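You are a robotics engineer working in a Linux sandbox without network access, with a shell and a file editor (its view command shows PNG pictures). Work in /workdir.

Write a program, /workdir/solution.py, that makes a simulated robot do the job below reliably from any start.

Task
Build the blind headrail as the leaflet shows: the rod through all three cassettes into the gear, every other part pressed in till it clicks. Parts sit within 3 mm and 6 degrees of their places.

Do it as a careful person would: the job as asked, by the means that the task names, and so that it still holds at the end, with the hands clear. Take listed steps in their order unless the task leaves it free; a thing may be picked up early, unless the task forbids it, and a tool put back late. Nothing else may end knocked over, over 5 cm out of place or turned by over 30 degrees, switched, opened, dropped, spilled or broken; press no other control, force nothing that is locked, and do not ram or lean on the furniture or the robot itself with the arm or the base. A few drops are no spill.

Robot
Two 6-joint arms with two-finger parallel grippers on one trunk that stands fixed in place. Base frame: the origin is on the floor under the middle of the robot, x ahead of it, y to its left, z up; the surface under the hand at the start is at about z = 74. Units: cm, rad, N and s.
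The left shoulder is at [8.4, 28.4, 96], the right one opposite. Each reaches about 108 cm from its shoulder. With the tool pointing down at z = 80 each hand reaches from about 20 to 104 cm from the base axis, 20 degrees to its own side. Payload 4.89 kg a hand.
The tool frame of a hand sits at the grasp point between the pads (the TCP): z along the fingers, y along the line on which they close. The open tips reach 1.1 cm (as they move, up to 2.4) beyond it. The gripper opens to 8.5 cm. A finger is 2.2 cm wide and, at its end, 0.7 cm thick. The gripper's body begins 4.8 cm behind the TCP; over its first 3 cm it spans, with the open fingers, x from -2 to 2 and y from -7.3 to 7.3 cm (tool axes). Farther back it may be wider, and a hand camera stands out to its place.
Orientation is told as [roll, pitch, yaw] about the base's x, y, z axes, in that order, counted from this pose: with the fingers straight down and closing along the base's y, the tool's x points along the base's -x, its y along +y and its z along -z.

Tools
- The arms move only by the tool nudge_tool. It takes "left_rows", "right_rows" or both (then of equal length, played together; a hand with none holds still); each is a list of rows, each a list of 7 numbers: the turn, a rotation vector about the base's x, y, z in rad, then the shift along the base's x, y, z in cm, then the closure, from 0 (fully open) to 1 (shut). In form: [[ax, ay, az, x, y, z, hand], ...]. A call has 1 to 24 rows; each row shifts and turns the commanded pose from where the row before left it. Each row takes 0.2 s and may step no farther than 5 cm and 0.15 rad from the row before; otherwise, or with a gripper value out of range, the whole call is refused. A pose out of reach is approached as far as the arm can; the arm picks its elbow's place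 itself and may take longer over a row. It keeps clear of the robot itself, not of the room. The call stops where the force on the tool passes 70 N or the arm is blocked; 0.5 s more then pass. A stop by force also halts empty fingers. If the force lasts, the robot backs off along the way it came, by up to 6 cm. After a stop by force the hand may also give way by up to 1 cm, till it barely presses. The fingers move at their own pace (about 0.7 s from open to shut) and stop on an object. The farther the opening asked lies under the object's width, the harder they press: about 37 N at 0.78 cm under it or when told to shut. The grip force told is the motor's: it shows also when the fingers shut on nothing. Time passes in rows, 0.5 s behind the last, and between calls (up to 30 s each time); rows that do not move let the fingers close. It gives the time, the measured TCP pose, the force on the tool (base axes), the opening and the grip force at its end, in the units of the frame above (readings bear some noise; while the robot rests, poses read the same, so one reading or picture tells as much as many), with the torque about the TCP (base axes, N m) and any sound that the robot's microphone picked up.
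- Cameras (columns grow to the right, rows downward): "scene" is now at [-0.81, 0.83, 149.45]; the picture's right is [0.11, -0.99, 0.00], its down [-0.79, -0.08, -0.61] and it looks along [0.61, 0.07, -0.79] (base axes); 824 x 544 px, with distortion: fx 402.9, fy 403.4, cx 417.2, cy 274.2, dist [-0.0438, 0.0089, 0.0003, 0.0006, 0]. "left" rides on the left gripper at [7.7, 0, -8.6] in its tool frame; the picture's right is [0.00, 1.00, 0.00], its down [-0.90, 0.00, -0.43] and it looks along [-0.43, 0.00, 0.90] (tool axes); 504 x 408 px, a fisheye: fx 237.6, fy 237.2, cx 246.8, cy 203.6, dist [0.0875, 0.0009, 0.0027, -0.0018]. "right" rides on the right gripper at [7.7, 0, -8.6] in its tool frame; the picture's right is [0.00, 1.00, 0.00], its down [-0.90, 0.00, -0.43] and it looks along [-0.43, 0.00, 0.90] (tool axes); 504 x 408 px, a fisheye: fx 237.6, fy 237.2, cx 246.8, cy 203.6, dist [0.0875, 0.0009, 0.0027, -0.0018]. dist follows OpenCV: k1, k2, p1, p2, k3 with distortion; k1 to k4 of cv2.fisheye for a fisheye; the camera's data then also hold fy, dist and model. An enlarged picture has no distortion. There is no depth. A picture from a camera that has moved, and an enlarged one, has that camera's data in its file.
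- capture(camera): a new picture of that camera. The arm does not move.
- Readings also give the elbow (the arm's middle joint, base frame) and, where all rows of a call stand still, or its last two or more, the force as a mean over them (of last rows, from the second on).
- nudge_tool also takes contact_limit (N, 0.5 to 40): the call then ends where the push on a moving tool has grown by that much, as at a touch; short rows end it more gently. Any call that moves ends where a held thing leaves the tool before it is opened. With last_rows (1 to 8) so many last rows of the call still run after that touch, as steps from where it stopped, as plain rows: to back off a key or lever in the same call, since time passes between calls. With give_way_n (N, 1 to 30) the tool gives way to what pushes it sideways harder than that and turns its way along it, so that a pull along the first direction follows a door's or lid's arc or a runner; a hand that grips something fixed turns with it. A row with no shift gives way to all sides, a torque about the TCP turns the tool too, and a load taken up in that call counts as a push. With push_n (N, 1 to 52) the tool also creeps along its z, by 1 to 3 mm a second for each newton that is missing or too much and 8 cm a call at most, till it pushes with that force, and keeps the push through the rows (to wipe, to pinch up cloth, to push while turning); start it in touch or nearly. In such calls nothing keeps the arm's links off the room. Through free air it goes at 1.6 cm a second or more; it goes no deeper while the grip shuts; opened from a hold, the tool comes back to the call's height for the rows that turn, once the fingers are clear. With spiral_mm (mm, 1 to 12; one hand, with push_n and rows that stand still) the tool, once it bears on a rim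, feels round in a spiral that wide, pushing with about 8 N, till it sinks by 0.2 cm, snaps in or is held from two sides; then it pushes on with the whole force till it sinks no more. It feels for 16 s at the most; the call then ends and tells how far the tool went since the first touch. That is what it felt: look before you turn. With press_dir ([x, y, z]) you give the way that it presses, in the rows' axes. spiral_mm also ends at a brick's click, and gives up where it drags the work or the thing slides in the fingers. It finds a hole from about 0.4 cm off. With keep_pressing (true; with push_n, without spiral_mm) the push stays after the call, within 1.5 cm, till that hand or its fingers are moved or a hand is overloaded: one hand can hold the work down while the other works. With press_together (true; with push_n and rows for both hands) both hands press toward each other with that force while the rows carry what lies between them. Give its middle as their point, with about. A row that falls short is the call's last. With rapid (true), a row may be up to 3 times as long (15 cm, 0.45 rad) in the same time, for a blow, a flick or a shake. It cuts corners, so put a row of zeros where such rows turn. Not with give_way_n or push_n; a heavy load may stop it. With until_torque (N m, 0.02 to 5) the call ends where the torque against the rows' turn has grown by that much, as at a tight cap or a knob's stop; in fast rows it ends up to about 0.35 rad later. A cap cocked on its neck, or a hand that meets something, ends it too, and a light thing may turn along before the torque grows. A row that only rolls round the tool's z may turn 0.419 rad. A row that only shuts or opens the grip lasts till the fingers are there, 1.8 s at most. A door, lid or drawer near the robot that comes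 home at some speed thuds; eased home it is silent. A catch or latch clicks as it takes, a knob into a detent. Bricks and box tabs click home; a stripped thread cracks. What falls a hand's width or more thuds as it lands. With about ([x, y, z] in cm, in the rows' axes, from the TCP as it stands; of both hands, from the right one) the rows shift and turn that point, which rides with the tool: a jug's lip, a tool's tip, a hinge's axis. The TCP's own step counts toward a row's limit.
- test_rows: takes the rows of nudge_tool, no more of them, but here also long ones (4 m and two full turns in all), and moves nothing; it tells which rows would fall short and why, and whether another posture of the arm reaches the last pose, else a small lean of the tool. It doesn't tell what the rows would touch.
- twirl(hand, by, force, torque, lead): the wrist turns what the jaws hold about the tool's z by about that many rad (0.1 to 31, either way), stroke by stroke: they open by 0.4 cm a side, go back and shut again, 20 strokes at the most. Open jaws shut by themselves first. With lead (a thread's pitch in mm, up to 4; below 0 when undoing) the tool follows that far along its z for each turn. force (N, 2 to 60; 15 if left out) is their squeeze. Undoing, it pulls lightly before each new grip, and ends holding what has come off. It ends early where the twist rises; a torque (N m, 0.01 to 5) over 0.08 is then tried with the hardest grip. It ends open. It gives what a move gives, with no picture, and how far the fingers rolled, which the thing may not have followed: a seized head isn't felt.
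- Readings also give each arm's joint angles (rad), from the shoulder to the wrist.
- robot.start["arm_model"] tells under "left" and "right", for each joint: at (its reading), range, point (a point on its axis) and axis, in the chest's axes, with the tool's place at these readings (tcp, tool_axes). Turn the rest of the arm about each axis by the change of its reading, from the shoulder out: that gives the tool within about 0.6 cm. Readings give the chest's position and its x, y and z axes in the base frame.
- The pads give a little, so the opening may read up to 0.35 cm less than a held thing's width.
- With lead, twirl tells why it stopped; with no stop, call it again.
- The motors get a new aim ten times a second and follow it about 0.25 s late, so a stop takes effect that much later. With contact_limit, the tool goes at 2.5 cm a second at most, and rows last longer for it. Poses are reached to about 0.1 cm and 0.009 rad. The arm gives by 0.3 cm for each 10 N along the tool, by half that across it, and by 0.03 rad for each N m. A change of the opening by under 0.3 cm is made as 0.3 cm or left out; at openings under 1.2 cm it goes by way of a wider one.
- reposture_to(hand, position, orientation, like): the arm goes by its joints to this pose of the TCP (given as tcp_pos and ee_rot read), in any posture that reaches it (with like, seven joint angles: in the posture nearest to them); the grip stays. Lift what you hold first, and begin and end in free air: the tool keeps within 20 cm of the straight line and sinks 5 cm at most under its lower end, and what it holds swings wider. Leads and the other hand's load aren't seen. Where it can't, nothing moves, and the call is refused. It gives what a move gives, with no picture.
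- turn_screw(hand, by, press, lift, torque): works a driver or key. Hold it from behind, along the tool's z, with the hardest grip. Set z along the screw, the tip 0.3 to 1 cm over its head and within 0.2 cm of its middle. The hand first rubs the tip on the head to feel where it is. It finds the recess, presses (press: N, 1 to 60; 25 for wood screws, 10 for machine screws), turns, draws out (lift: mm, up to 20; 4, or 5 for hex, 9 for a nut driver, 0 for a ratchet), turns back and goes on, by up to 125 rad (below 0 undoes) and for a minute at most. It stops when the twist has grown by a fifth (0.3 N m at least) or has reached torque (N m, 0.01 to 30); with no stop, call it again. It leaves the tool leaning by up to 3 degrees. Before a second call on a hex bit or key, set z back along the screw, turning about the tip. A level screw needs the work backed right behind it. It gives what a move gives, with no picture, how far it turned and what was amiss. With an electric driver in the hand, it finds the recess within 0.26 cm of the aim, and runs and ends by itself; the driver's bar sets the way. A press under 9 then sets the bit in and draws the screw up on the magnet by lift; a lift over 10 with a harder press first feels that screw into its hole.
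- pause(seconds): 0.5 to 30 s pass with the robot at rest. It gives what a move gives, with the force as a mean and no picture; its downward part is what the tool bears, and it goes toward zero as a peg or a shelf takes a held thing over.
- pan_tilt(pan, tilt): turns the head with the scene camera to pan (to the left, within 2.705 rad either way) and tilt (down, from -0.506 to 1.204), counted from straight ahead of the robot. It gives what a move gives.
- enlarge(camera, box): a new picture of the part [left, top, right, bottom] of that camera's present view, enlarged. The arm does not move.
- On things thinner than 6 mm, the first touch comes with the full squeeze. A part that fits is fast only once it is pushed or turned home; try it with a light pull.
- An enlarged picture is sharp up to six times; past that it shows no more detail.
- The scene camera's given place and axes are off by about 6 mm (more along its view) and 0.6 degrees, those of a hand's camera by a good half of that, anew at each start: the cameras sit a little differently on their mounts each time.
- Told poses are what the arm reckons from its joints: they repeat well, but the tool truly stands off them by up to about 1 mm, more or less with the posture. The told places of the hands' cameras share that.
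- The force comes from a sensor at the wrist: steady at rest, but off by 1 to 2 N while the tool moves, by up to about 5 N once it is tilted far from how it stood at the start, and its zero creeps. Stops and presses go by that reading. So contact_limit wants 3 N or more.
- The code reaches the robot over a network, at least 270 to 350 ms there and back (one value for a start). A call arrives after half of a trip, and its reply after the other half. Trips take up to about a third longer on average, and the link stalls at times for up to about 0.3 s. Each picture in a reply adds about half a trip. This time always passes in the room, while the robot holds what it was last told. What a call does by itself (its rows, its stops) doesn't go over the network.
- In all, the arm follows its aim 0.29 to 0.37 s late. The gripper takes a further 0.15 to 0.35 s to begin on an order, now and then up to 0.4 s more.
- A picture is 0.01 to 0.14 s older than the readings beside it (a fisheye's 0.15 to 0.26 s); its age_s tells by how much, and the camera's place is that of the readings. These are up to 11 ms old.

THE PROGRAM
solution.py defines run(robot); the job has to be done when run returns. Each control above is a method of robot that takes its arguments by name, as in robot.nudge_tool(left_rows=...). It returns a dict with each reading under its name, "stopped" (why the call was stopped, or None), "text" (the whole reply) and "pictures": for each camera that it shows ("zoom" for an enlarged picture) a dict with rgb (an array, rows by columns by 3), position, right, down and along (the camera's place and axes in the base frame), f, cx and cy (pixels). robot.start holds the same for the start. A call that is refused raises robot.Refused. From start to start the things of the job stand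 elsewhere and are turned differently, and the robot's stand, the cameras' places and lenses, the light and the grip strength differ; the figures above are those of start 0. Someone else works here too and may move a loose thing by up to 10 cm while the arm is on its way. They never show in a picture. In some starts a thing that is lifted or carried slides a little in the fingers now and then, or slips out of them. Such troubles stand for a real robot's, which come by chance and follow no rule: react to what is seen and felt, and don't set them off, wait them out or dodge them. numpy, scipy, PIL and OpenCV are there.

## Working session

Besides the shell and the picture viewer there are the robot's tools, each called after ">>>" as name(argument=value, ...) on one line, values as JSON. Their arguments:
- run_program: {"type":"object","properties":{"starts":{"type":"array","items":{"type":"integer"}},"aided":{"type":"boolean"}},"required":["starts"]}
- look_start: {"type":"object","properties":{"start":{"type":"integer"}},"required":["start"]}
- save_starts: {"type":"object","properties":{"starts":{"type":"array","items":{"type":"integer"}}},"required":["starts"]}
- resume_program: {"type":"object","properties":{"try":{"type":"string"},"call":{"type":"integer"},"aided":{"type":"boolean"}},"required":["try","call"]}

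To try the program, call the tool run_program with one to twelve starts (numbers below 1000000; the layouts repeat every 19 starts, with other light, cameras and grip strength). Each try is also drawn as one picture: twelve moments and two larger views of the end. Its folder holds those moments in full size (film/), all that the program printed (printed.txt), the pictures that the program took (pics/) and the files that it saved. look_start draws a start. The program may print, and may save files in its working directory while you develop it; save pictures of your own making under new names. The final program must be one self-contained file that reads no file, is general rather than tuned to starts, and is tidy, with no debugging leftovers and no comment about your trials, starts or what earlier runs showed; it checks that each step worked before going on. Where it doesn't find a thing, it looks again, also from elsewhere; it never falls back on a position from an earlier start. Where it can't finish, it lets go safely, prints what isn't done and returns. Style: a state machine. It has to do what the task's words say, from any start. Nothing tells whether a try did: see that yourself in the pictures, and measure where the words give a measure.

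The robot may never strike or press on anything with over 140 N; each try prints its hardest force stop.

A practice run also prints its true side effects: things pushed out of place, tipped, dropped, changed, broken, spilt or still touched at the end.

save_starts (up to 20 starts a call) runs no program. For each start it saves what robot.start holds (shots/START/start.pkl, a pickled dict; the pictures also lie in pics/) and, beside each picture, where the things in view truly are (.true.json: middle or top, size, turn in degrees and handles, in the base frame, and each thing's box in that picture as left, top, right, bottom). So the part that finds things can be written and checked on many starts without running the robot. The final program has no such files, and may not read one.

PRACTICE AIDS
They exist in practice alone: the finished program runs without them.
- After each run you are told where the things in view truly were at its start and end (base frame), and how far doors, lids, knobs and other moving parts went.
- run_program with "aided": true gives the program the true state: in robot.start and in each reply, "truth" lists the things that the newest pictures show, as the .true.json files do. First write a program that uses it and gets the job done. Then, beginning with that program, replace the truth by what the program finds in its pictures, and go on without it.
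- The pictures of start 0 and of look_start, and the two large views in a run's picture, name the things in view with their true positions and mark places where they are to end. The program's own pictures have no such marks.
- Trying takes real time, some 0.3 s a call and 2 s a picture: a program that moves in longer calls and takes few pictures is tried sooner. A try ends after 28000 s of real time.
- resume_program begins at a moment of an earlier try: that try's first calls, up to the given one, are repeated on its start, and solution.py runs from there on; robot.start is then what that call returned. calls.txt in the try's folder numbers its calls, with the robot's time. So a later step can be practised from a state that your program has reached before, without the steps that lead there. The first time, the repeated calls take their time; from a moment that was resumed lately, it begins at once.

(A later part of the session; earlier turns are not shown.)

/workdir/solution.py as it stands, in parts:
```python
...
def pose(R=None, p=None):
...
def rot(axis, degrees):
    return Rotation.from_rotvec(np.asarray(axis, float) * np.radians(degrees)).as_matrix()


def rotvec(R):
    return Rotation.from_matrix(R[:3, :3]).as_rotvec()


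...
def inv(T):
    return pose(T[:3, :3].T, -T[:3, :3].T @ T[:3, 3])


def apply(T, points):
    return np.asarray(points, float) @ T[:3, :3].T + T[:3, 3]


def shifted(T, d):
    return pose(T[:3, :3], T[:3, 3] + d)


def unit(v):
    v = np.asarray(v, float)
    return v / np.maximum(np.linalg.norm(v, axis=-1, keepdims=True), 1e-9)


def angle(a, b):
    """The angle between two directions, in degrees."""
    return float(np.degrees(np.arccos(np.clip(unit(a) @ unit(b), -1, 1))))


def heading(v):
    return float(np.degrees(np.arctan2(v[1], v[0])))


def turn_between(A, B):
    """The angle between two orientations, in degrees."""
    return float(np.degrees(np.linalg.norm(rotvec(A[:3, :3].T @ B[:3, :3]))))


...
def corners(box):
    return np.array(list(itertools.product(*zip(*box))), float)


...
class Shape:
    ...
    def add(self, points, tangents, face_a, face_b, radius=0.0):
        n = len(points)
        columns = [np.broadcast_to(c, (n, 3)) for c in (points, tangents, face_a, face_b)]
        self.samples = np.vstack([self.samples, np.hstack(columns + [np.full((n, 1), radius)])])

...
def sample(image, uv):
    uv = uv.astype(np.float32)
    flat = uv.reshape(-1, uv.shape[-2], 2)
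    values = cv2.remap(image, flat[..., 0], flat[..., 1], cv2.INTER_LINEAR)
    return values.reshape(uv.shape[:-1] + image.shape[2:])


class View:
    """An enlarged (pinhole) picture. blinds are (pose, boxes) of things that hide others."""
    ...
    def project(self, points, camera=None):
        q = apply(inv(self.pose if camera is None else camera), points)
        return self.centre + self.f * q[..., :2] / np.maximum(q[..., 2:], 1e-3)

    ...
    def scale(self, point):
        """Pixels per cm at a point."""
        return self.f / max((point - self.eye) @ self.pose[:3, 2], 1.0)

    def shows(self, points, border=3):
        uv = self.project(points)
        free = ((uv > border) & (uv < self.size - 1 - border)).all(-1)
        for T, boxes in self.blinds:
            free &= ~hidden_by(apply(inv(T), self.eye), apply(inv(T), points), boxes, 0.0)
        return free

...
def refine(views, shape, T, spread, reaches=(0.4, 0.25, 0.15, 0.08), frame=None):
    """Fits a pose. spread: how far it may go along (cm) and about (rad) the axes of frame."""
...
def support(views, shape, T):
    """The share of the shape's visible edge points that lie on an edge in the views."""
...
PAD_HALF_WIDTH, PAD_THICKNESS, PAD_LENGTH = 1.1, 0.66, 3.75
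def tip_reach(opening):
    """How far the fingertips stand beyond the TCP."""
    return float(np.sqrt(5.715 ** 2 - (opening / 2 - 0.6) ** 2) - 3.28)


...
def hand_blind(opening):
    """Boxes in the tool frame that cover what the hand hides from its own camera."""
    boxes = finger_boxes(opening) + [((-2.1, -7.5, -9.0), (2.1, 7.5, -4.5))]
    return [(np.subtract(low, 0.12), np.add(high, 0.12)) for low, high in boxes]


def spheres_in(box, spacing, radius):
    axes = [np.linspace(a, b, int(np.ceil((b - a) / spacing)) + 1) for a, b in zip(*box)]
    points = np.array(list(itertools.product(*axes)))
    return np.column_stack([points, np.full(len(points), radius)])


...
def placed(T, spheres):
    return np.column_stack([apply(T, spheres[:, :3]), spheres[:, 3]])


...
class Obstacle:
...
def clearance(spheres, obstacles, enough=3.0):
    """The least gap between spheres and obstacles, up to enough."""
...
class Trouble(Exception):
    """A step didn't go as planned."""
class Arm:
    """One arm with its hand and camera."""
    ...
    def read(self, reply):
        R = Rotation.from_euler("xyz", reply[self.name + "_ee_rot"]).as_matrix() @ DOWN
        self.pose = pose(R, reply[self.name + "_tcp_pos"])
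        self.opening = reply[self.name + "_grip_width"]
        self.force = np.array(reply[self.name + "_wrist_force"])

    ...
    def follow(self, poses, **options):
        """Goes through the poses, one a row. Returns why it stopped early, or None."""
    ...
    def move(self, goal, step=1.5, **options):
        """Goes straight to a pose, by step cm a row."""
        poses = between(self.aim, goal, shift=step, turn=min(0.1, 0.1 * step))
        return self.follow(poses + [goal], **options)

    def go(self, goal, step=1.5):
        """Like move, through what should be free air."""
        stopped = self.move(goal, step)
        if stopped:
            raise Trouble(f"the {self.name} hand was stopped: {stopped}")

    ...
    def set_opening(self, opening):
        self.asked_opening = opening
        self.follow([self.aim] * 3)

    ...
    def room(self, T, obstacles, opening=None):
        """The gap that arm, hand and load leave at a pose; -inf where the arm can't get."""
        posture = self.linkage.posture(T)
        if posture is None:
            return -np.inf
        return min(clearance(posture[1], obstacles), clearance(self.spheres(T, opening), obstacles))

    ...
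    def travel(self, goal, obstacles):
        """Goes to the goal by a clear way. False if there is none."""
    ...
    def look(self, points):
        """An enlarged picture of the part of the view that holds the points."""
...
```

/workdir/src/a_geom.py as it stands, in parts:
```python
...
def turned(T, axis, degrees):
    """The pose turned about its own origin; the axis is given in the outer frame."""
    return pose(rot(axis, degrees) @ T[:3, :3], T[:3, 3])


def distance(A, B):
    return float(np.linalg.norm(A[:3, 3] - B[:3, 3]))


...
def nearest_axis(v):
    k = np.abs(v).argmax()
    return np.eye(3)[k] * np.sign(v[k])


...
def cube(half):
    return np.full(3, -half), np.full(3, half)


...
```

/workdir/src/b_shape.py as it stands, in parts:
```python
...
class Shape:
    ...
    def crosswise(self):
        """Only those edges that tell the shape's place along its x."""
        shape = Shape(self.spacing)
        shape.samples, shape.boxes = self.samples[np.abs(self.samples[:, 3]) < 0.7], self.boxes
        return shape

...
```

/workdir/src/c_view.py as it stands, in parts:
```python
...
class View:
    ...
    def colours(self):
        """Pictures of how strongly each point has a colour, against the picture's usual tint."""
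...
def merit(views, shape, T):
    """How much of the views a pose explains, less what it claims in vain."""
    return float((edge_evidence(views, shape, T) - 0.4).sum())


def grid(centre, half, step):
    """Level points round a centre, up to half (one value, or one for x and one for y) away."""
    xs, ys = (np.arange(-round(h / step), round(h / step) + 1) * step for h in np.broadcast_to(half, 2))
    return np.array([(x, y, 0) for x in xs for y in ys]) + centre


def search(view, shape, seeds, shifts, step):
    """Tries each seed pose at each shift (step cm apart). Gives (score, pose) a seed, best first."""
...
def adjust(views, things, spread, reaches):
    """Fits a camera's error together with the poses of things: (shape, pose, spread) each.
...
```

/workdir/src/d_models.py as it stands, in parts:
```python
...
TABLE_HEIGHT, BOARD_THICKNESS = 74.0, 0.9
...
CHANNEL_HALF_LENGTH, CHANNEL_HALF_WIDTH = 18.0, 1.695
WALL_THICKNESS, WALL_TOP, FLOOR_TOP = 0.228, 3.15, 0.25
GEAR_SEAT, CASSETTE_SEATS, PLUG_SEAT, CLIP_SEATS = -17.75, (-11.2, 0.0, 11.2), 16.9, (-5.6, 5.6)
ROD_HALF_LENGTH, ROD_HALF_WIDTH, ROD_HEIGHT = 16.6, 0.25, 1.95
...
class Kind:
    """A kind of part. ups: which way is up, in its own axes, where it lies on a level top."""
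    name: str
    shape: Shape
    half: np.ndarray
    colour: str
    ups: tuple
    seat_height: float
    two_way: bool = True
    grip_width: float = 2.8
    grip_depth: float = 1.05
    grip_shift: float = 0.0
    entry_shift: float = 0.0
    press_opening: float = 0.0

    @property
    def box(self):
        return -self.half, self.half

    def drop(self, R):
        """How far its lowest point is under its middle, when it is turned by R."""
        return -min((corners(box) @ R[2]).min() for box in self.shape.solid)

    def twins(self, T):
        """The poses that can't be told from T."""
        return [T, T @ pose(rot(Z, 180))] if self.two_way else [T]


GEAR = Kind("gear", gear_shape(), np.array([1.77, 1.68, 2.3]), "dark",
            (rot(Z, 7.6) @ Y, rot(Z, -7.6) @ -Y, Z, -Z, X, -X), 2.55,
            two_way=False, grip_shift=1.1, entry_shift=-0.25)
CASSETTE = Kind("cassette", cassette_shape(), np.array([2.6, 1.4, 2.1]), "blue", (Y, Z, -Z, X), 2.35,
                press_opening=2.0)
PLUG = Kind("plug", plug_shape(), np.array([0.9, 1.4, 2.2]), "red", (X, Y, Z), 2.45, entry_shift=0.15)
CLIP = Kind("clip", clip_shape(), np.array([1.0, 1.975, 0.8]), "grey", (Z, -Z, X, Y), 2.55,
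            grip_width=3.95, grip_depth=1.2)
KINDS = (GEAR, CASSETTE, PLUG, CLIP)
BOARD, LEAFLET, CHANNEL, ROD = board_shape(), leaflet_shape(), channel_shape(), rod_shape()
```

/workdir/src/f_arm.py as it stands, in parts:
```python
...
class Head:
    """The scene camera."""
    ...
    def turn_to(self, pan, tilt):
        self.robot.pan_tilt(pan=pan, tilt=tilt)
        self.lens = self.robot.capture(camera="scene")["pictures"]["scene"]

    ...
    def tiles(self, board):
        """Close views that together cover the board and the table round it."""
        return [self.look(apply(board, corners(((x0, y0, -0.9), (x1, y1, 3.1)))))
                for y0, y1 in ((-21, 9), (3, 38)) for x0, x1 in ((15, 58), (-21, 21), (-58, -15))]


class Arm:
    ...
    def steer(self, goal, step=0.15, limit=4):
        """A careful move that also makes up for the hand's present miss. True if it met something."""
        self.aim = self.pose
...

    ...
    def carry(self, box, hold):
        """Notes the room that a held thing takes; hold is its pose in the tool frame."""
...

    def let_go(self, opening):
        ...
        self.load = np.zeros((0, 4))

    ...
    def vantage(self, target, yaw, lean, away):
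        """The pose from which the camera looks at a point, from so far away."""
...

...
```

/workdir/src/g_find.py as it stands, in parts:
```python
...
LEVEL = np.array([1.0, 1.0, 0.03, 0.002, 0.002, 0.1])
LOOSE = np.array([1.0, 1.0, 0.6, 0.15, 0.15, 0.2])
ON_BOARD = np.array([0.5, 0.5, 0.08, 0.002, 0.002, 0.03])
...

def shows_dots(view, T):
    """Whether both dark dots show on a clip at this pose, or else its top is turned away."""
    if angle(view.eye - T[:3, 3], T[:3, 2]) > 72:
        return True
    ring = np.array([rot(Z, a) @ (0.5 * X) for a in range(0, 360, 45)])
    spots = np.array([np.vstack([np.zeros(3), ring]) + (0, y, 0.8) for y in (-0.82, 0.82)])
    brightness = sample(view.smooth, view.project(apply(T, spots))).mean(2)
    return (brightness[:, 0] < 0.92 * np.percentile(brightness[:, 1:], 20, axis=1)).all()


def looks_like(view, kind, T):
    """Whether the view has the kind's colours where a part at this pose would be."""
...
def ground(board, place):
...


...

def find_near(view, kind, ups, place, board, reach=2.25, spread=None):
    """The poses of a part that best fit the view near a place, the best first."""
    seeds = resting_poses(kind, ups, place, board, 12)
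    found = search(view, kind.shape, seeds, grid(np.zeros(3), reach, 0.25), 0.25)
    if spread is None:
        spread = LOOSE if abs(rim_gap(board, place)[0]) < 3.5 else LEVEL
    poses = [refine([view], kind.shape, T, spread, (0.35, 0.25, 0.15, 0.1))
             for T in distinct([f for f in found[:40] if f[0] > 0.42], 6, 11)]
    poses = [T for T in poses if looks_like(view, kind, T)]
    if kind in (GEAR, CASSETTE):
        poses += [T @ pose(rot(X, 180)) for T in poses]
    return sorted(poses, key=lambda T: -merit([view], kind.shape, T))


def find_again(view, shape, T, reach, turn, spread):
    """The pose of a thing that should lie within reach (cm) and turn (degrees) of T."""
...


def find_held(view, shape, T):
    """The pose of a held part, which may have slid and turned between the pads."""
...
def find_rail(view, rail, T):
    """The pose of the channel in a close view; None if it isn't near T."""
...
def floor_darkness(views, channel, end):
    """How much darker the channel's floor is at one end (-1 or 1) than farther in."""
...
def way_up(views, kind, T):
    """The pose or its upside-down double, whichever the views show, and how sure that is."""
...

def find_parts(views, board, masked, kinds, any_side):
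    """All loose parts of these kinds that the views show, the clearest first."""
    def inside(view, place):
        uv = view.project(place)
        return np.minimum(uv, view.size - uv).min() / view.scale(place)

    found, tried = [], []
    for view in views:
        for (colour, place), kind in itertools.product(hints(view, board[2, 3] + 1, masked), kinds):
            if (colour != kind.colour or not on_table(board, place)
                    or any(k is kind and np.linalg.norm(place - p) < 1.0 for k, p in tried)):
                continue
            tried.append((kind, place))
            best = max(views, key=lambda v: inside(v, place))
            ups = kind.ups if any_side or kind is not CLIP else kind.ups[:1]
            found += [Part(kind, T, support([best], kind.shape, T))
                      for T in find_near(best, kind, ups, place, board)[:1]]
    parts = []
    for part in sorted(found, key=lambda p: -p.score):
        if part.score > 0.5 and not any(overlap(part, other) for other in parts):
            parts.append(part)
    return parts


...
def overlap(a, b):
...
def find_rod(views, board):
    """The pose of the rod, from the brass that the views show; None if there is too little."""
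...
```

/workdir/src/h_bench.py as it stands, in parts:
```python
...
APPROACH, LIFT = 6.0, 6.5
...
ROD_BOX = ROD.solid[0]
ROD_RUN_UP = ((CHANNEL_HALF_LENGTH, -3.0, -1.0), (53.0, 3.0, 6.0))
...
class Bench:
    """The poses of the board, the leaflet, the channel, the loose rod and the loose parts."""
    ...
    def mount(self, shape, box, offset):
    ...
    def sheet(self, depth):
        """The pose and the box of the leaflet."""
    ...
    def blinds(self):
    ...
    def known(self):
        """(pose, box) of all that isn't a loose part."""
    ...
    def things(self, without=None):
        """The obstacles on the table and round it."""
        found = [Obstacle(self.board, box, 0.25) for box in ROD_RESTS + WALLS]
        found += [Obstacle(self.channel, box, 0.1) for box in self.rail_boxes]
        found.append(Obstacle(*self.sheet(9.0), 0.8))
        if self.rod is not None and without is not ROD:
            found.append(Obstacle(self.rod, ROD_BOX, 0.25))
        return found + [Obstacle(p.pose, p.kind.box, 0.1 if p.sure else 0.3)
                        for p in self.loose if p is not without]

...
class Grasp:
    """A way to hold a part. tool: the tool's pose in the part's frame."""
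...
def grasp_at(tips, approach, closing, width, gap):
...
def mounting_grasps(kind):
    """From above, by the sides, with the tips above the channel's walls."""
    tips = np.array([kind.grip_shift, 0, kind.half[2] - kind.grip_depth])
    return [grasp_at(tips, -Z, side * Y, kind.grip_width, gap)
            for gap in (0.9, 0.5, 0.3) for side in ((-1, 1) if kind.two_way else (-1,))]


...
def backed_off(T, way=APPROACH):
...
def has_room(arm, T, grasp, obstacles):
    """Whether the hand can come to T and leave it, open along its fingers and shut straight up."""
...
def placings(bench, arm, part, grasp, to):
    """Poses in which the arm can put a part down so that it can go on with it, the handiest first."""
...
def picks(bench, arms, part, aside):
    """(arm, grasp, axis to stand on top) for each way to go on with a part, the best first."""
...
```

View /tmp/a.png

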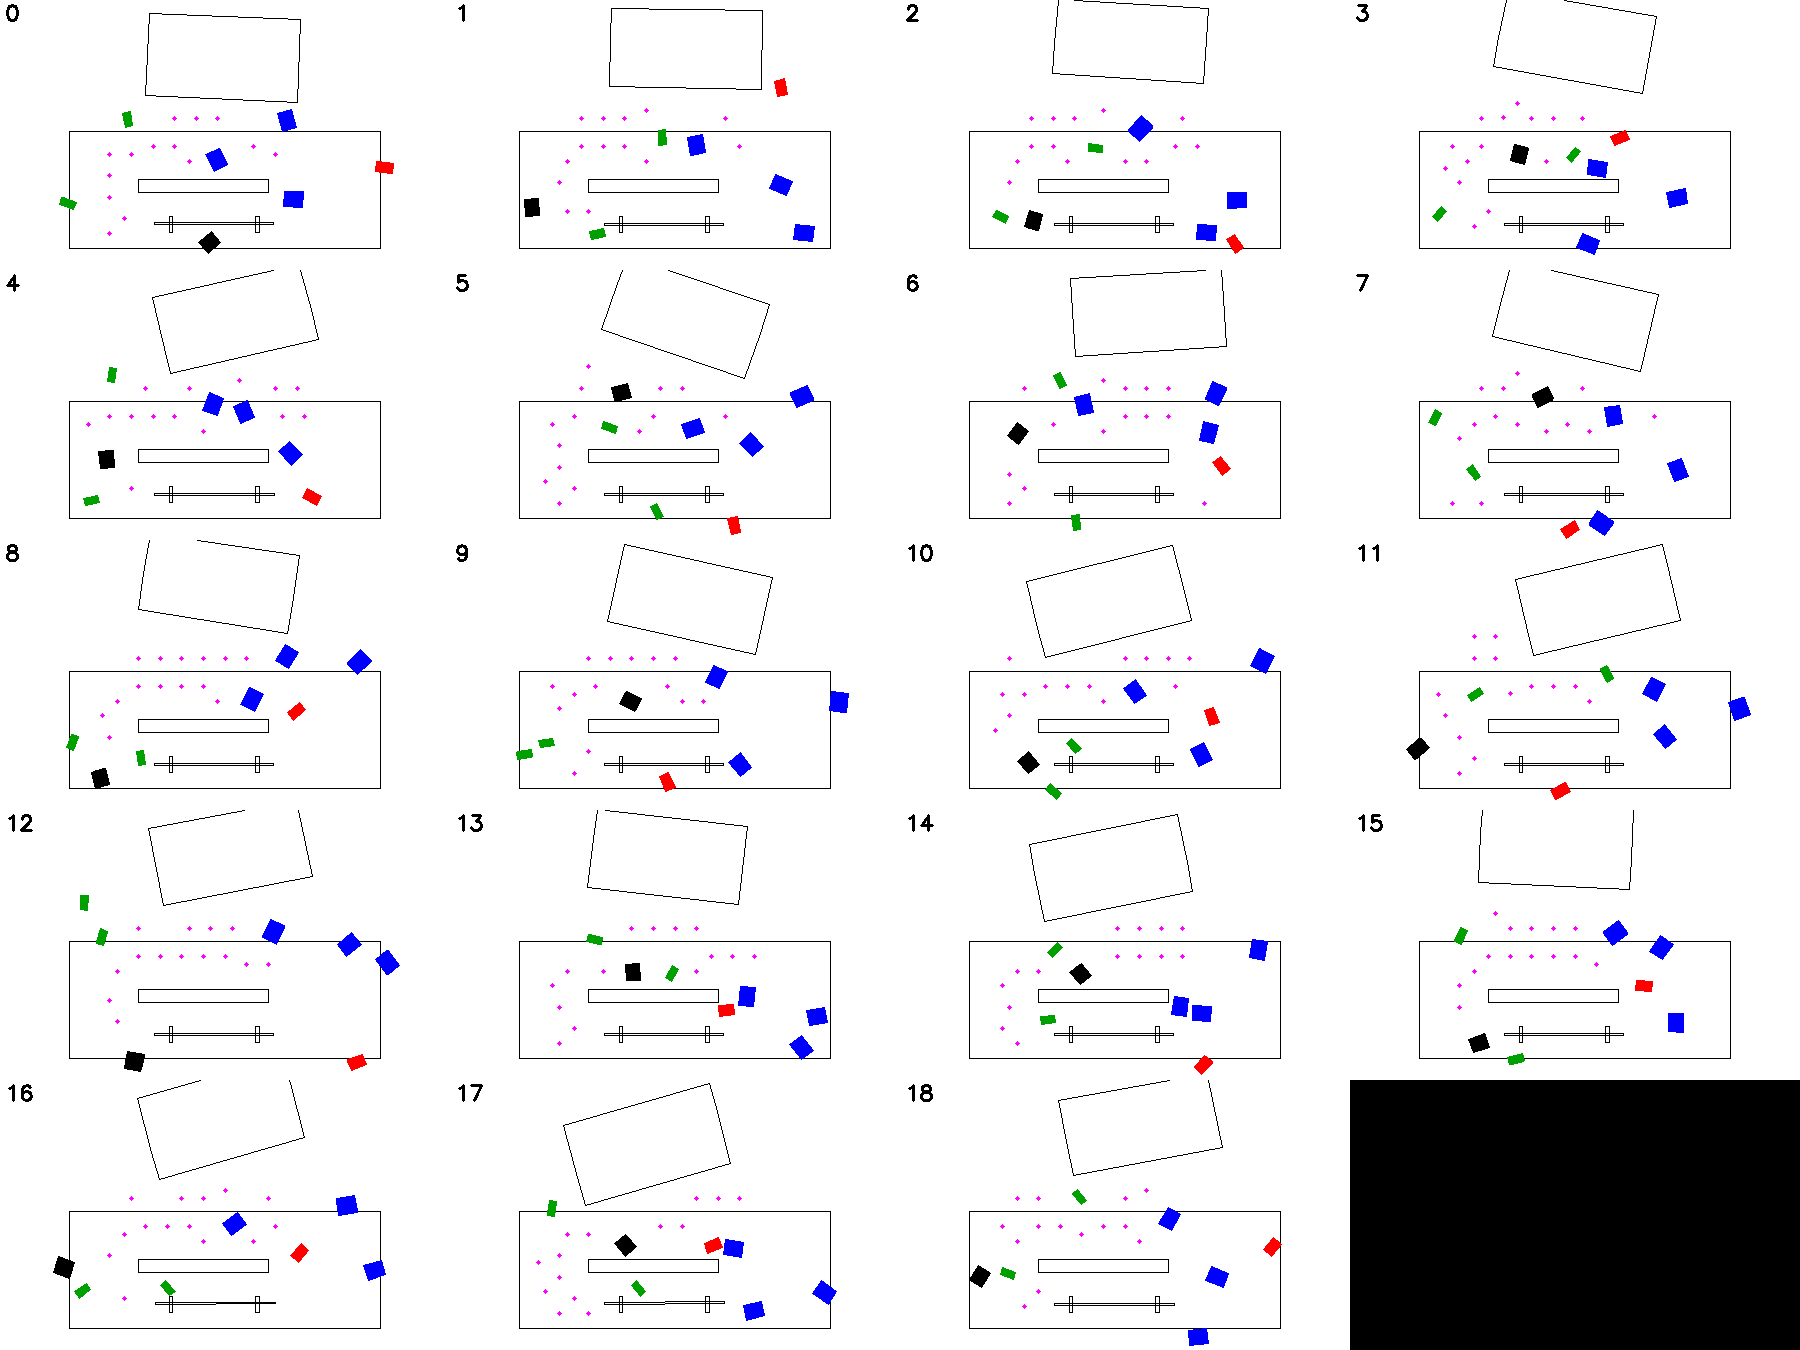

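```bash
cd /workdir && python3 - <<'E'
def sub(path, old, new, count=1):
    s=open(path).read(); assert old in s,(path,old); open(path,'w').write(s.replace(old,new,count))
sub('src/h_bench.py','''    tips = np.array([kind.grip_shift, 0, kind.half[2] - kind.grip_depth])
    return [grasp_at(tips, -Z, side * Y, kind.grip_width, gap)
            for gap in (0.9, 0.5, 0.3) for side in ((-1, 1) if kind.two_way else (-1,))]
''','''    return [grasp_at(kind.grip_shift * X + (kind.half[2] - share * kind.grip_depth) * Z,
                     -Z, side * Y, kind.grip_width, gap)
            for gap in (0.9, 0.5, 0.3) for share in (1.0, 0.75)
            for side in ((-1, 1) if kind.two_way else (-1,))]
''')
sub('src/h_bench.py','''        found += [Obstacle(self.channel, box, 0.1) for box in self.rail_boxes]
        found.append(Obstacle(*self.sheet(9.0), 0.8))
''','''        found.append(Obstacle(*self.sheet(9.0), 0.8))
        if without is not CHANNEL:
            found += [Obstacle(self.channel, box, 0.1) for box in self.rail_boxes]
''')
sub('src/g_find.py','''def shows_dots(view, T):''','''def find_board(view):
    centre = (56, 0, TABLE_HEIGHT + BOARD_THICKNESS)
    seeds = [pose(rot(Z, yaw), centre) for yaw in np.arange(-114, -65, 1.5)]
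    score, T = search(view, BOARD, seeds, grid(np.zeros(3), (22, 24), 0.8), 0.8)[0]
    T = refine([view], BOARD, T, [1, 1, 0.01, 1e-4, 1e-4, 0.03], (0.6, 0.4, 0.3))
    return T if score > 0.55 else None


def find_channel(view, rail, near, turn):
    """The rough pose of the channel, turned by up to so many degrees from near."""
    seeds = [turned(near, Z, yaw) for yaw in np.arange(-turn, turn + 1, 1.5)]
    score, T = search(view, rail, seeds, grid(np.zeros(3), (15, 25), 0.4), 0.4)[0]
    return refine([view], rail, T, LEVEL, (0.4, 0.3)) if score > 0.45 else None


def find_leaflet(view, board):
    behind = board @ pose(rot(Z, 90), (0, 28, -BOARD_THICKNESS))
    seeds = [turned(behind, Z, yaw) for yaw in np.arange(-40, 41, 2)]
    T = search(view, LEAFLET, seeds, grid(np.zeros(3), (16, 30), 0.7), 0.7)[0][1]
    return refine([view], LEAFLET, T, [1, 1, 0.2, 0.005, 0.1, 0.05], (1.0, 0.6, 0.4))


def shows_dots(view, T):''')
sub('src/g_find.py','''def find_parts(views, board, masked, kinds, any_side):
    """All loose parts of these kinds that the views show, the clearest first."""
    def inside(view, place):
        uv = view.project(place)
        return np.minimum(uv, view.size - uv).min() / view.scale(place)

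''','''def best_view(views, place):
    """The view that has the place farthest from its border."""
    def inside(view):
        uv = view.project(place)
        return np.minimum(uv, view.size - uv).min() / view.scale(place)

    return max(views, key=inside)


def still_there(views, part):
    view, shape = best_view(views, part.place), part.kind.shape
    T = refine([view], shape, part.pose, [0.3, 0.3, 0.1, 0.03, 0.03, 0.05], (0.35, 0.25, 0.15))
    return (distance(T, part.pose) < 0.6 and support([view], shape, T) > 0.5
            and looks_like(view, part.kind, T))


def find_parts(views, board, masked, kinds, any_side):
    """All loose parts of these kinds that the views show, the clearest first."""
''')
sub('src/g_find.py','''            best = max(views, key=lambda v: inside(v, place))
''','''            best = best_view(views, place)
''')
s=open('src/g_find.py').read().rstrip('\n')
s+='''


def slide_rod(views, T, reach):
    """The rod's pose moved along its axis to where the views show its brass."""
    step = 0.05
    spare = round(reach / step)
    xs = np.arange(-spare, round(2 * ROD_HALF_LENGTH / step) + spare) * step - ROD_HALF_LENGTH
    points = apply(T, np.outer(xs + step / 2, X))
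    votes = np.zeros(len(xs))
    for view in views:
        brass = sample(view.colours["brass"], view.project(points))
        votes += view.shows(points) * np.clip(brass - 0.2, -0.1, 0.1) * view.scale(T[:3, 3])
    sums = np.convolve(votes, np.ones(len(xs) - 2 * spare), "valid")
    return shifted(T, (sums.argmax() - spare) * step * T[:3, 0])


def find_held_rod(own, scene, T):
    """The pose of the held rod, which may have slid and swung between the pads."""
    x, y, z = own.tool[:3, :3].T
    grip = own.tool[:3, 3] + 2.0 * z
    seeds = [shifted(turned(shifted(T, -grip), y, swing), grip - T[:3, 3] + grip - grip) for swing in (0,)]
    seeds = [pose(None, grip) @ pose(rot(y, swing)) @ pose(None, -grip) @ T for swing in np.arange(-15, 15.1, 0.5)]
    start = search(scene, ROD, seeds, np.outer(np.arange(-1.0, 1.01, 0.1), z), 0.1)[0][1]
    spread = [0.2, 0.08, 0.2, 0.002, 0.02, 0.003]
    poses = [refine([own, scene], ROD, slide_rod([scene], first, 5.0), spread, (0.25, 0.15, 0.1), own.tool)
             for first in (T, start)]
    return max(poses, key=lambda found: merit([scene], ROD, found))


'''
s=s.replace("    seeds = [shifted(turned(shifted(T, -grip), y, swing), grip - T[:3, 3] + grip - grip) for swing in (0,)]\n","")
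open('src/g_find.py','w').write(s)
E
cat > src/j_job.py <<'E'
# ----------------------------------------------------------------------------------------------
# The job, as a state machine. Each state is a method that returns the next state.
# ----------------------------------------------------------------------------------------------

State = enum.Enum("State", "FIND_BENCH CALIBRATE SURVEY SWEEP CHOOSE INSPECT PICK SET_DOWN INSERT PRESS "
                           "PICK_ROD HOLD_CHANNEL FEED_ROD PUSH_ROD CHECK RECOVER GIVE_UP DONE")

STEPS = ([(GEAR, GEAR_SEAT)] + [(CASSETTE, x) for x in CASSETTE_SEATS] + [(ROD, None), (PLUG, PLUG_SEAT)]
         + [(CLIP, x) for x in CLIP_SEATS])
HEAD_POSES = ((0.0, 0.88), (0.25, 0.8), (-0.25, 0.8))
CALIBRATION_VIEWS = ((0, 0), (90, 15), (150, 0), (0, 25), (-90, 15), (-150, 0))
CAMERA_SPREAD, SCENE_SPREAD = [0.4] * 3 + [0.007] * 3, [0.6] * 3 + [0.01] * 3
HAND_BOX = ((-6.0, -7.5, -24.0), (11.0, 7.5, 2.5))
ROD_TAIL_HOME, ROD_OVERHANG, ROD_START, FEED_END = 15.85, 20.0, 15.3, 19.5
MAX_PRESS = 56.0
MAX_TROUBLES, MAX_STATES = 8, 70


class Job:
    def __init__(self, robot):
        self.head, self.bench = Head(robot), Bench()
        self.arms = [Arm(robot, "left"), Arm(robot, "right")]
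        self.steps, self.mounted, self.doubted = list(STEPS), [], []
        self.calibrated = False
        self.arm = self.holder = self.part = self.grasp = self.top = self.hold = None
        self.aside = False
        self.troubles = self.states = 0

    def run(self, state=State.FIND_BENCH):
        while state is not State.DONE:
            self.states += 1
            if state is not State.GIVE_UP and (self.troubles > MAX_TROUBLES or self.states > MAX_STATES):
                state = State.GIVE_UP
            try:
                state = getattr(self, state.name.lower())()
            except (Trouble, self.head.robot.Refused) as trouble:
                print(f"{state.name}: {trouble}")
                self.troubles += 1
                state = State.DONE if state is State.GIVE_UP else State.RECOVER

    # Helpers for all states.

    def finish_step(self):
        self.steps.pop(0)
        self.part, self.troubles, self.states = None, 0, 0
        return State.SURVEY if self.steps else State.CHECK

    def nearest_arms(self, place):
        return sorted(self.arms, key=lambda arm: abs(arm.linkage.base[1] - place[1]))

    def obstacles(self, arm, without=None):
        return self.bench.obstacles(without) + [Obstacle(other.pose, HAND_BOX, 0.5)
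                                                for other in self.arms if other is not arm]

    def park(self, arms):
        for arm in arms:
            if distance(arm.pose, arm.home) > 1 and not arm.travel(arm.home, self.obstacles(arm)):
                arm.go(shifted(arm.aim, 8 * Z))
                if not arm.travel(arm.home, self.obstacles(arm)):
                    raise Trouble(f"the {arm.name} hand finds no way back")

    def bring(self, arm, goal, then=(), without=None):
        """Takes a hand to a pose, the other one out of its way if that is free. False if it can't."""
        if arm.room(goal, self.bench.obstacles(without)) < 0.3:
            return False
        self.park(a for a in self.arms if a not in (arm, self.holder) and not len(a.load))
        return arm.travel(goal, self.obstacles(arm, without), then)

    def peer_at(self, place, yaw, lean, away, arms=None):
        """Brings a hand's camera to look at a place. Returns the arm, or None."""
        for arm in arms or self.nearest_arms(place):
            goal = arm.vantage(place, yaw, lean, away)
            if arm.room(goal, self.bench.obstacles()) > 1.5 and self.bring(arm, goal):
                return arm
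        return None

    def round_rail(self, x, ahead, behind, top=WALL_TOP):
        return apply(self.bench.channel, corners(((x - behind, -3.0, 0), (x + ahead, 3.0, top))))

    def measure_channel(self, view):
        """The channel's pose as a close view shows it."""
        channel = find_rail(view, self.bench.rail, self.bench.channel)
        if channel is None:
            raise Trouble("the channel isn't where it was")
        self.bench.channel = self.bench.level(channel)
        return channel

    def check_grip(self, low, high):
        if not low - 0.4 < self.arm.opening < high + 0.3:
            raise Trouble(f"the {self.arm.name} hand doesn't hold what it should")

    def measure_hold(self, points=np.zeros((0, 3))):
        """Looks how the part sits in the hand now. Returns the view."""
        arm, kind = self.arm, self.part.kind
        self.check_grip(min(self.grasp.width, kind.grip_width), self.grasp.width)
        expected = arm.pose @ self.hold
        view = arm.look(np.vstack([points, apply(expected, corners((-kind.half - 1, kind.half + 1)))]))
        T = find_held(view, kind.shape, view.tool @ self.hold)
        if support([view], kind.shape, T) < 0.35:
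            raise Trouble(f"the {kind.name} doesn't show in the hand")
        self.hold, self.part.pose = inv(view.tool) @ T, T
        arm.carry(kind.box, self.hold)
        view.blinds.append((T, [np.array(box) + [[-0.05], [0.05]] for box in kind.shape.solid]))
        return view

    # Getting to know the bench.

    def find_bench(self):
        bench = self.bench
        self.park(self.arms)
        for pan, tilt in HEAD_POSES:
            self.head.turn_to(pan, tilt)
            view = self.head.overview()
            board = find_board(view)
            channel = None if board is None else find_channel(view, CHANNEL, board, 30)
            if channel is not None:
                bench.board, bench.leaflet = board, find_leaflet(view, board)
                bench.channel = bench.level(channel)
                return State.CALIBRATE
        raise Trouble("the board with the channel doesn't show")

    def calibrate(self):
        """Each hand looks at its end of the channel from all round; that also sets the cameras right."""
        bench, found, darkness = self.bench, [], {}
        for arm, end in zip(self.arms, (-1, 1)):
            target, views = apply(bench.channel, (13 * end, 0, 1.5)), []
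            for yaw, lean in CALIBRATION_VIEWS:
                if self.peer_at(target, yaw, lean, 23, [arm]):
                    views.append(arm.look(self.round_rail(13 * end, 9, 9)))
            if len(views) < 3:
                raise Trouble(f"the {arm.name} hand can't get round the channel")
            arm.correction, (channel,) = adjust(
                views, [(CHANNEL, bench.channel, [2, 2, 0.05, 0.001, 0.001, 0.03])], CAMERA_SPREAD,
                [(0.25, 3.0), (0.15, 0.9), (0.1, 0), (0.06, 0)])
            if min(support([view], CHANNEL, channel) for view in views) < 0.4:
                raise Trouble("the pictures of the channel don't agree")
            bench.channel = bench.level(channel)
            found.append(channel)
            darkness[end] = floor_darkness(views, channel, end)
        if distance(*found) > 0.7:
            raise Trouble("the channel has moved")
        bench.channel = bench.level(pose(unit(found[0][:3, :3] + found[1][:3, :3]), (found[0] + found[1])[:3, 3] / 2))
        if darkness[1] > darkness[-1]:
            bench.channel = turned(bench.channel, Z, 180)

        self.park(self.arms)
        views = self.head.tiles(bench.board)
        self.head.correction, (bench.board, channel) = adjust(
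            views, [(BOARD, bench.board, [1.5, 1.5, 0.01, 1e-4, 1e-4, 0.02]),
                    (CHANNEL, bench.channel, [0.05, 0.05, 0.01, 1e-4, 1e-4, 1e-3])], SCENE_SPREAD,
            [(0.25, 3.5), (0.15, 0.6), (0.12, 0)])
        if support(views, CHANNEL, channel) < 0.35:
            raise Trouble("the channel has moved")
        self.calibrated = True
        return State.SURVEY

    def missing_kinds(self):
        return [kind for kind in KINDS if sum(k is kind for k, _ in self.steps)
                > sum(p.kind is kind for p in self.bench.loose)]

    def add_parts(self, views, any_side):
        """Looks for the parts that are unaccounted for."""
        bench = self.bench
        masked = bench.known() + [(p.pose, p.kind.box) for p in bench.loose]
        found = find_parts(views, bench.board, masked, self.missing_kinds(), any_side)
        for part in sorted(found, key=lambda p: 0.15 * sum(overlap(p, d) for d in self.doubted) - p.score):
            if part.kind in self.missing_kinds() and not any(overlap(part, p) for p in bench.loose):
                bench.loose.append(part)

    def survey(self):
        """With both hands out of the way, brings the knowledge of the bench up to date."""
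        bench = self.bench
        self.park(self.arms)
        overview, views = self.head.overview(), self.head.tiles(bench.board)
        if support([overview], LEAFLET, bench.leaflet) < 0.7:
            bench.leaflet = find_leaflet(overview, bench.board)
        poses = [bench.channel, find_channel(overview, bench.rail, bench.channel, 30)]
        poses = [refine(views, bench.rail, T, ON_BOARD, (0.3, 0.2, 0.12)) for T in poses if T is not None]
        channel = max(poses, key=lambda T: merit(views, bench.rail, T))
        if distance(channel, bench.channel) > 0.4 or turn_between(channel, bench.channel) > 1:
            bench.channel = bench.level(channel)
        for view in views:
            view.blinds = bench.blinds()
        if (ROD, None) in self.steps:
            bench.rod = find_rod(views, bench.board)
        bench.loose = [part for part in bench.loose if still_there(views, part)]
        for any_side in (False, True):
            if self.missing_kinds() and (not any_side or CLIP in self.missing_kinds()):
                self.add_parts(views, any_side)
        return State.CHOOSE

    def sweep(self):
        """Looks all over the table with the hands' cameras for what the next step needs."""
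        bench, kind = self.bench, self.steps[0][0]
        for x, y in itertools.product((-50, -25, 0, 25, 50), (-6, 16, 38)):
            place = apply(bench.board, (x, y, 0))
            arm = self.peer_at(place, heading(place * (0, 1, 0) + (60, 0, 0)), 0, 36)
            if arm:
                view = arm.look(place + corners(((-17, -17, 0), (17, 17, 0))))
                view.blinds += bench.blinds()
                if kind is ROD:
                    bench.rod = find_rod([view], bench.board)
                else:
                    self.add_parts([view], True)
            if bench.rod is not None if kind is ROD else any(p.kind is kind for p in bench.loose):
                return State.CHOOSE
        raise Trouble(f"the {name_of(kind)} doesn't show anywhere")

    def choose(self):
        bench = self.bench
        kind, seat = self.steps[0]
        self.aside = kind is ROD
        if kind is ROD:
            if bench.rod is None:
                return State.SWEEP
            zones = [Obstacle(bench.channel, ROD_RUN_UP), Obstacle(bench.rod, ((-6, -2.5, -2), (6, 2.5, 4)))]
            parts = [p for p in bench.loose if clearance(placed(p.pose, spheres_in(p.kind.box, 1, 0)), zones) < 0.1]
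            if not parts:
                return State.PICK_ROD
        else:
            parts = [p for p in bench.loose if p.kind is kind]
            if not parts:
                return State.SWEEP
        near = apply(bench.channel, (seat or 0) * X)
        self.part = min(parts, key=lambda p: (not p.sure, np.linalg.norm(p.place - near)))
        return State.PICK if self.part.sure else State.INSPECT

    # Handling the parts.

    def inspect(self):
        """Looks closely at the chosen part, till it is clear how it lies."""
        bench, part, kind = self.bench, self.part, self.part.kind
        level = part.pose[:3, 2] if abs(part.up @ Z) < 0.5 else part.pose[:3, 0]
        yaws = sorted(((heading(level) + a + 180) % 360 - 180 for a in kind.view_yaws), key=abs)
        views, poses, best = [], [], None
        for yaw, lean in [(yaw, 20) for yaw in yaws] + [(yaw, 0) for yaw in (0, 70, -70)]:
            arm = self.peer_at(part.place, yaw, lean, 19 if lean else 22)
            if arm is None:
                continue
            views.append(arm.look(part.place + corners(cube(np.linalg.norm(kind.half) + 0.3))))
            views[-1].blinds += bench.blinds()
            poses += find_near(views[-1], kind, kind.ups, part.place, bench.board, LOOSE)[:3]
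            poses = [refine(views, kind.shape, T, LOOSE, (0.2, 0.12, 0.08)) for T in poses]
            best = max(poses, key=lambda T: merit(views, kind.shape, T), default=None)
            if best is not None and support(views, kind.shape, best) > 0.5:
                best, sureness = way_up(views, kind, best)
                if sureness > 20 and len(views) >= 2 or len(views) == 4:
                    break
            else:
                best = None
                if len(views) >= 3:
                    break
        if best is None:
            bench.loose.remove(part)
            self.doubted.append(part)
            raise Trouble(f"no {kind.name} shows where one was seen")
        part.pose, part.sure = best, True
        return State.PICK

    def pick(self):
        bench, part, kind = self.bench, self.part, self.part.kind
        options = picks(bench, self.nearest_arms(part.place), part, self.aside)
        for arm, grasp, top in itertools.islice(options, 16):
            at = part.pose @ grasp.tool
            if self.bring(arm, backed_off(at), [at]):
                break
        else:
            return self.make_room()
        arm.set_opening(grasp.opening)
        view = arm.look(part.place + corners(cube(np.linalg.norm(kind.half) + 0.5)))
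        view.blinds += bench.blinds()
        T = find_again(view, kind.shape, part.pose, 1.5, 18, [0.5, 0.5, 0.1, 0.03, 0.03, 0.1])
        if support([view], kind.shape, T) < 0.45 or distance(T, part.pose) > 1.0:
            part.sure = False
            return State.INSPECT
        part.pose, at = T, T @ grasp.tool
        if arm.room(at, bench.obstacles(part), grasp.opening) < 0.03:
            return State.PICK
        if any(arm.steer(backed_off(at, way), step, 6) for way, step in ((3.5, 0.5), (0, 0.4))):
            if distance(arm.pose, at) > 0.3:
                part.sure = False
                raise Trouble(f"the hand met something on its way to the {kind.name}")
        self.arm, self.grasp, self.top, self.hold = arm, grasp, top, inv(grasp.tool)
        arm.set_opening(0)
        self.check_grip(min(grasp.width, kind.grip_width), grasp.width)
        arm.carry(kind.box, self.hold)
        bench.loose.remove(part)
        arm.go(shifted(arm.aim, LIFT * Z), 1.0)
        self.check_grip(min(grasp.width, kind.grip_width), grasp.width)
        return State.INSERT if top is None else State.SET_DOWN

    def make_room(self):
        """Where the hand can't get at a part, its nearest neighbour is put aside."""
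        others = [p for p in self.bench.loose if p is not self.part and distance(p.pose, self.part.pose) < 10]
        self.part.sure = False
        if not others:
            raise Trouble(f"the hand can't get at the {self.part.kind.name}")
        self.part, self.aside = min(others, key=lambda p: distance(p.pose, self.part.pose)), True
        return State.INSPECT

    def set_down(self):
        """Puts the held part down on a free spot, with the wanted side on top if that can be done."""
        bench, arm, part = self.bench, self.arm, self.part
        grasp = Grasp(inv(self.hold), self.grasp.width, self.grasp.width + 1.4)
        tops = [self.top] * (self.top is not None) + [nearest_axis(-grasp.tool[:3, 2])]
        options = (T for top in tops for T in itertools.islice(placings(bench, arm, part, grasp, top), 12))
        for T in options:
            at = T @ grasp.tool
            if self.bring(arm, shifted(at, 5 * Z), [at]):
                break
        else:
            raise Trouble(f"there is no place for the {part.kind.name}")
        arm.go(shifted(at, 2 * Z))
        self.measure_hold()
        at = T @ inv(self.hold)
        if arm.room(at, bench.obstacles(), grasp.opening) < 0.03:
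            arm.go(shifted(arm.aim, 3 * Z))
            return State.SET_DOWN
        if not arm.steer(shifted(at, 0.4 * Z), 0.4, 5):
            arm.steer(shifted(at, -0.5 * Z), 0.08, 3)
        part.pose = shifted(T, (arm.pose[:3, 3] - at[:3, 3]) * (1, 1, 0))
        part.sure = abs(arm.pose[2, 3] - at[2, 3]) < 0.6
        arm.let_go(grasp.opening)
        bench.loose.append(part)
        arm.go(backed_off(arm.aim), 1.0)
        return State.CHOOSE

    def insert(self):
        """Lowers the held part into its seat, by what one picture shows of both, and lets go."""
        bench, arm, kind = self.bench, self.arm, self.part.kind
        x = self.steps[0][1]
        inward = 1 if x <= 0 else -1
        seat = max(kind.twins(pose(None, (x, 0, kind.seat_height))),
                   key=lambda T: inward * (T @ inv(self.hold))[0, 0])
        rim = WALL_TOP + kind.half[2] - kind.seat_height
        region = (x, 12.5, 1) if inward > 0 else (x, 1, 12.5)
        channel = bench.channel

        def at(height, along=kind.entry_shift, across=0.0):
            return channel @ shifted(seat, (along, across, height)) @ inv(self.hold)

        def height():
            return (inv(channel) @ arm.pose @ self.hold)[2, 3] - kind.seat_height

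        if not self.bring(arm, at(rim + 3.3), [at(0)]):
            raise Trouble(f"the hand finds no way to the {kind.name}'s seat")
        channel = self.measure_channel(self.measure_hold(self.round_rail(*region)))
        if arm.room(at(0, 0), bench.obstacles(CHANNEL), arm.opening) < 0 or self.grip_is_poor():
            self.top = Z
            return State.SET_DOWN
        for attempt, across in enumerate((0, 0, 0.05, -0.05, 0, 0.1, -0.1, 0, 0.16, -0.16)):
            arm.steer(at(rim + 0.9), 0.5, 6)
            if across == 0:
                channel = self.measure_channel(self.measure_hold(self.round_rail(*region)))
            if not any(arm.steer(at(rim + h, across=across), 0.12) for h in (0.55, 0.2, -0.7)):
                break
        else:
            arm.go(at(rim + 3.3))
            raise Trouble(f"the {kind.name} doesn't go into the channel")
        for _ in range(4):
            if height() > 0.9:
                arm.steer(at(0.7, across=across), 0.2, 6)
        if kind.entry_shift:
            arm.steer(at(0.6, 0.1 * kind.entry_shift, across), 0.05, 4)
        for _ in range(3):
            arm.move(shifted(arm.aim, -(height() + 0.3) * Z), 0.1, contact_limit=6)
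            if height() < 0.4:
                break
        self.part.pose = arm.pose @ self.hold
        arm.let_go(arm.opening + 1.2)
        return State.PRESS

    def grip_is_poor(self):
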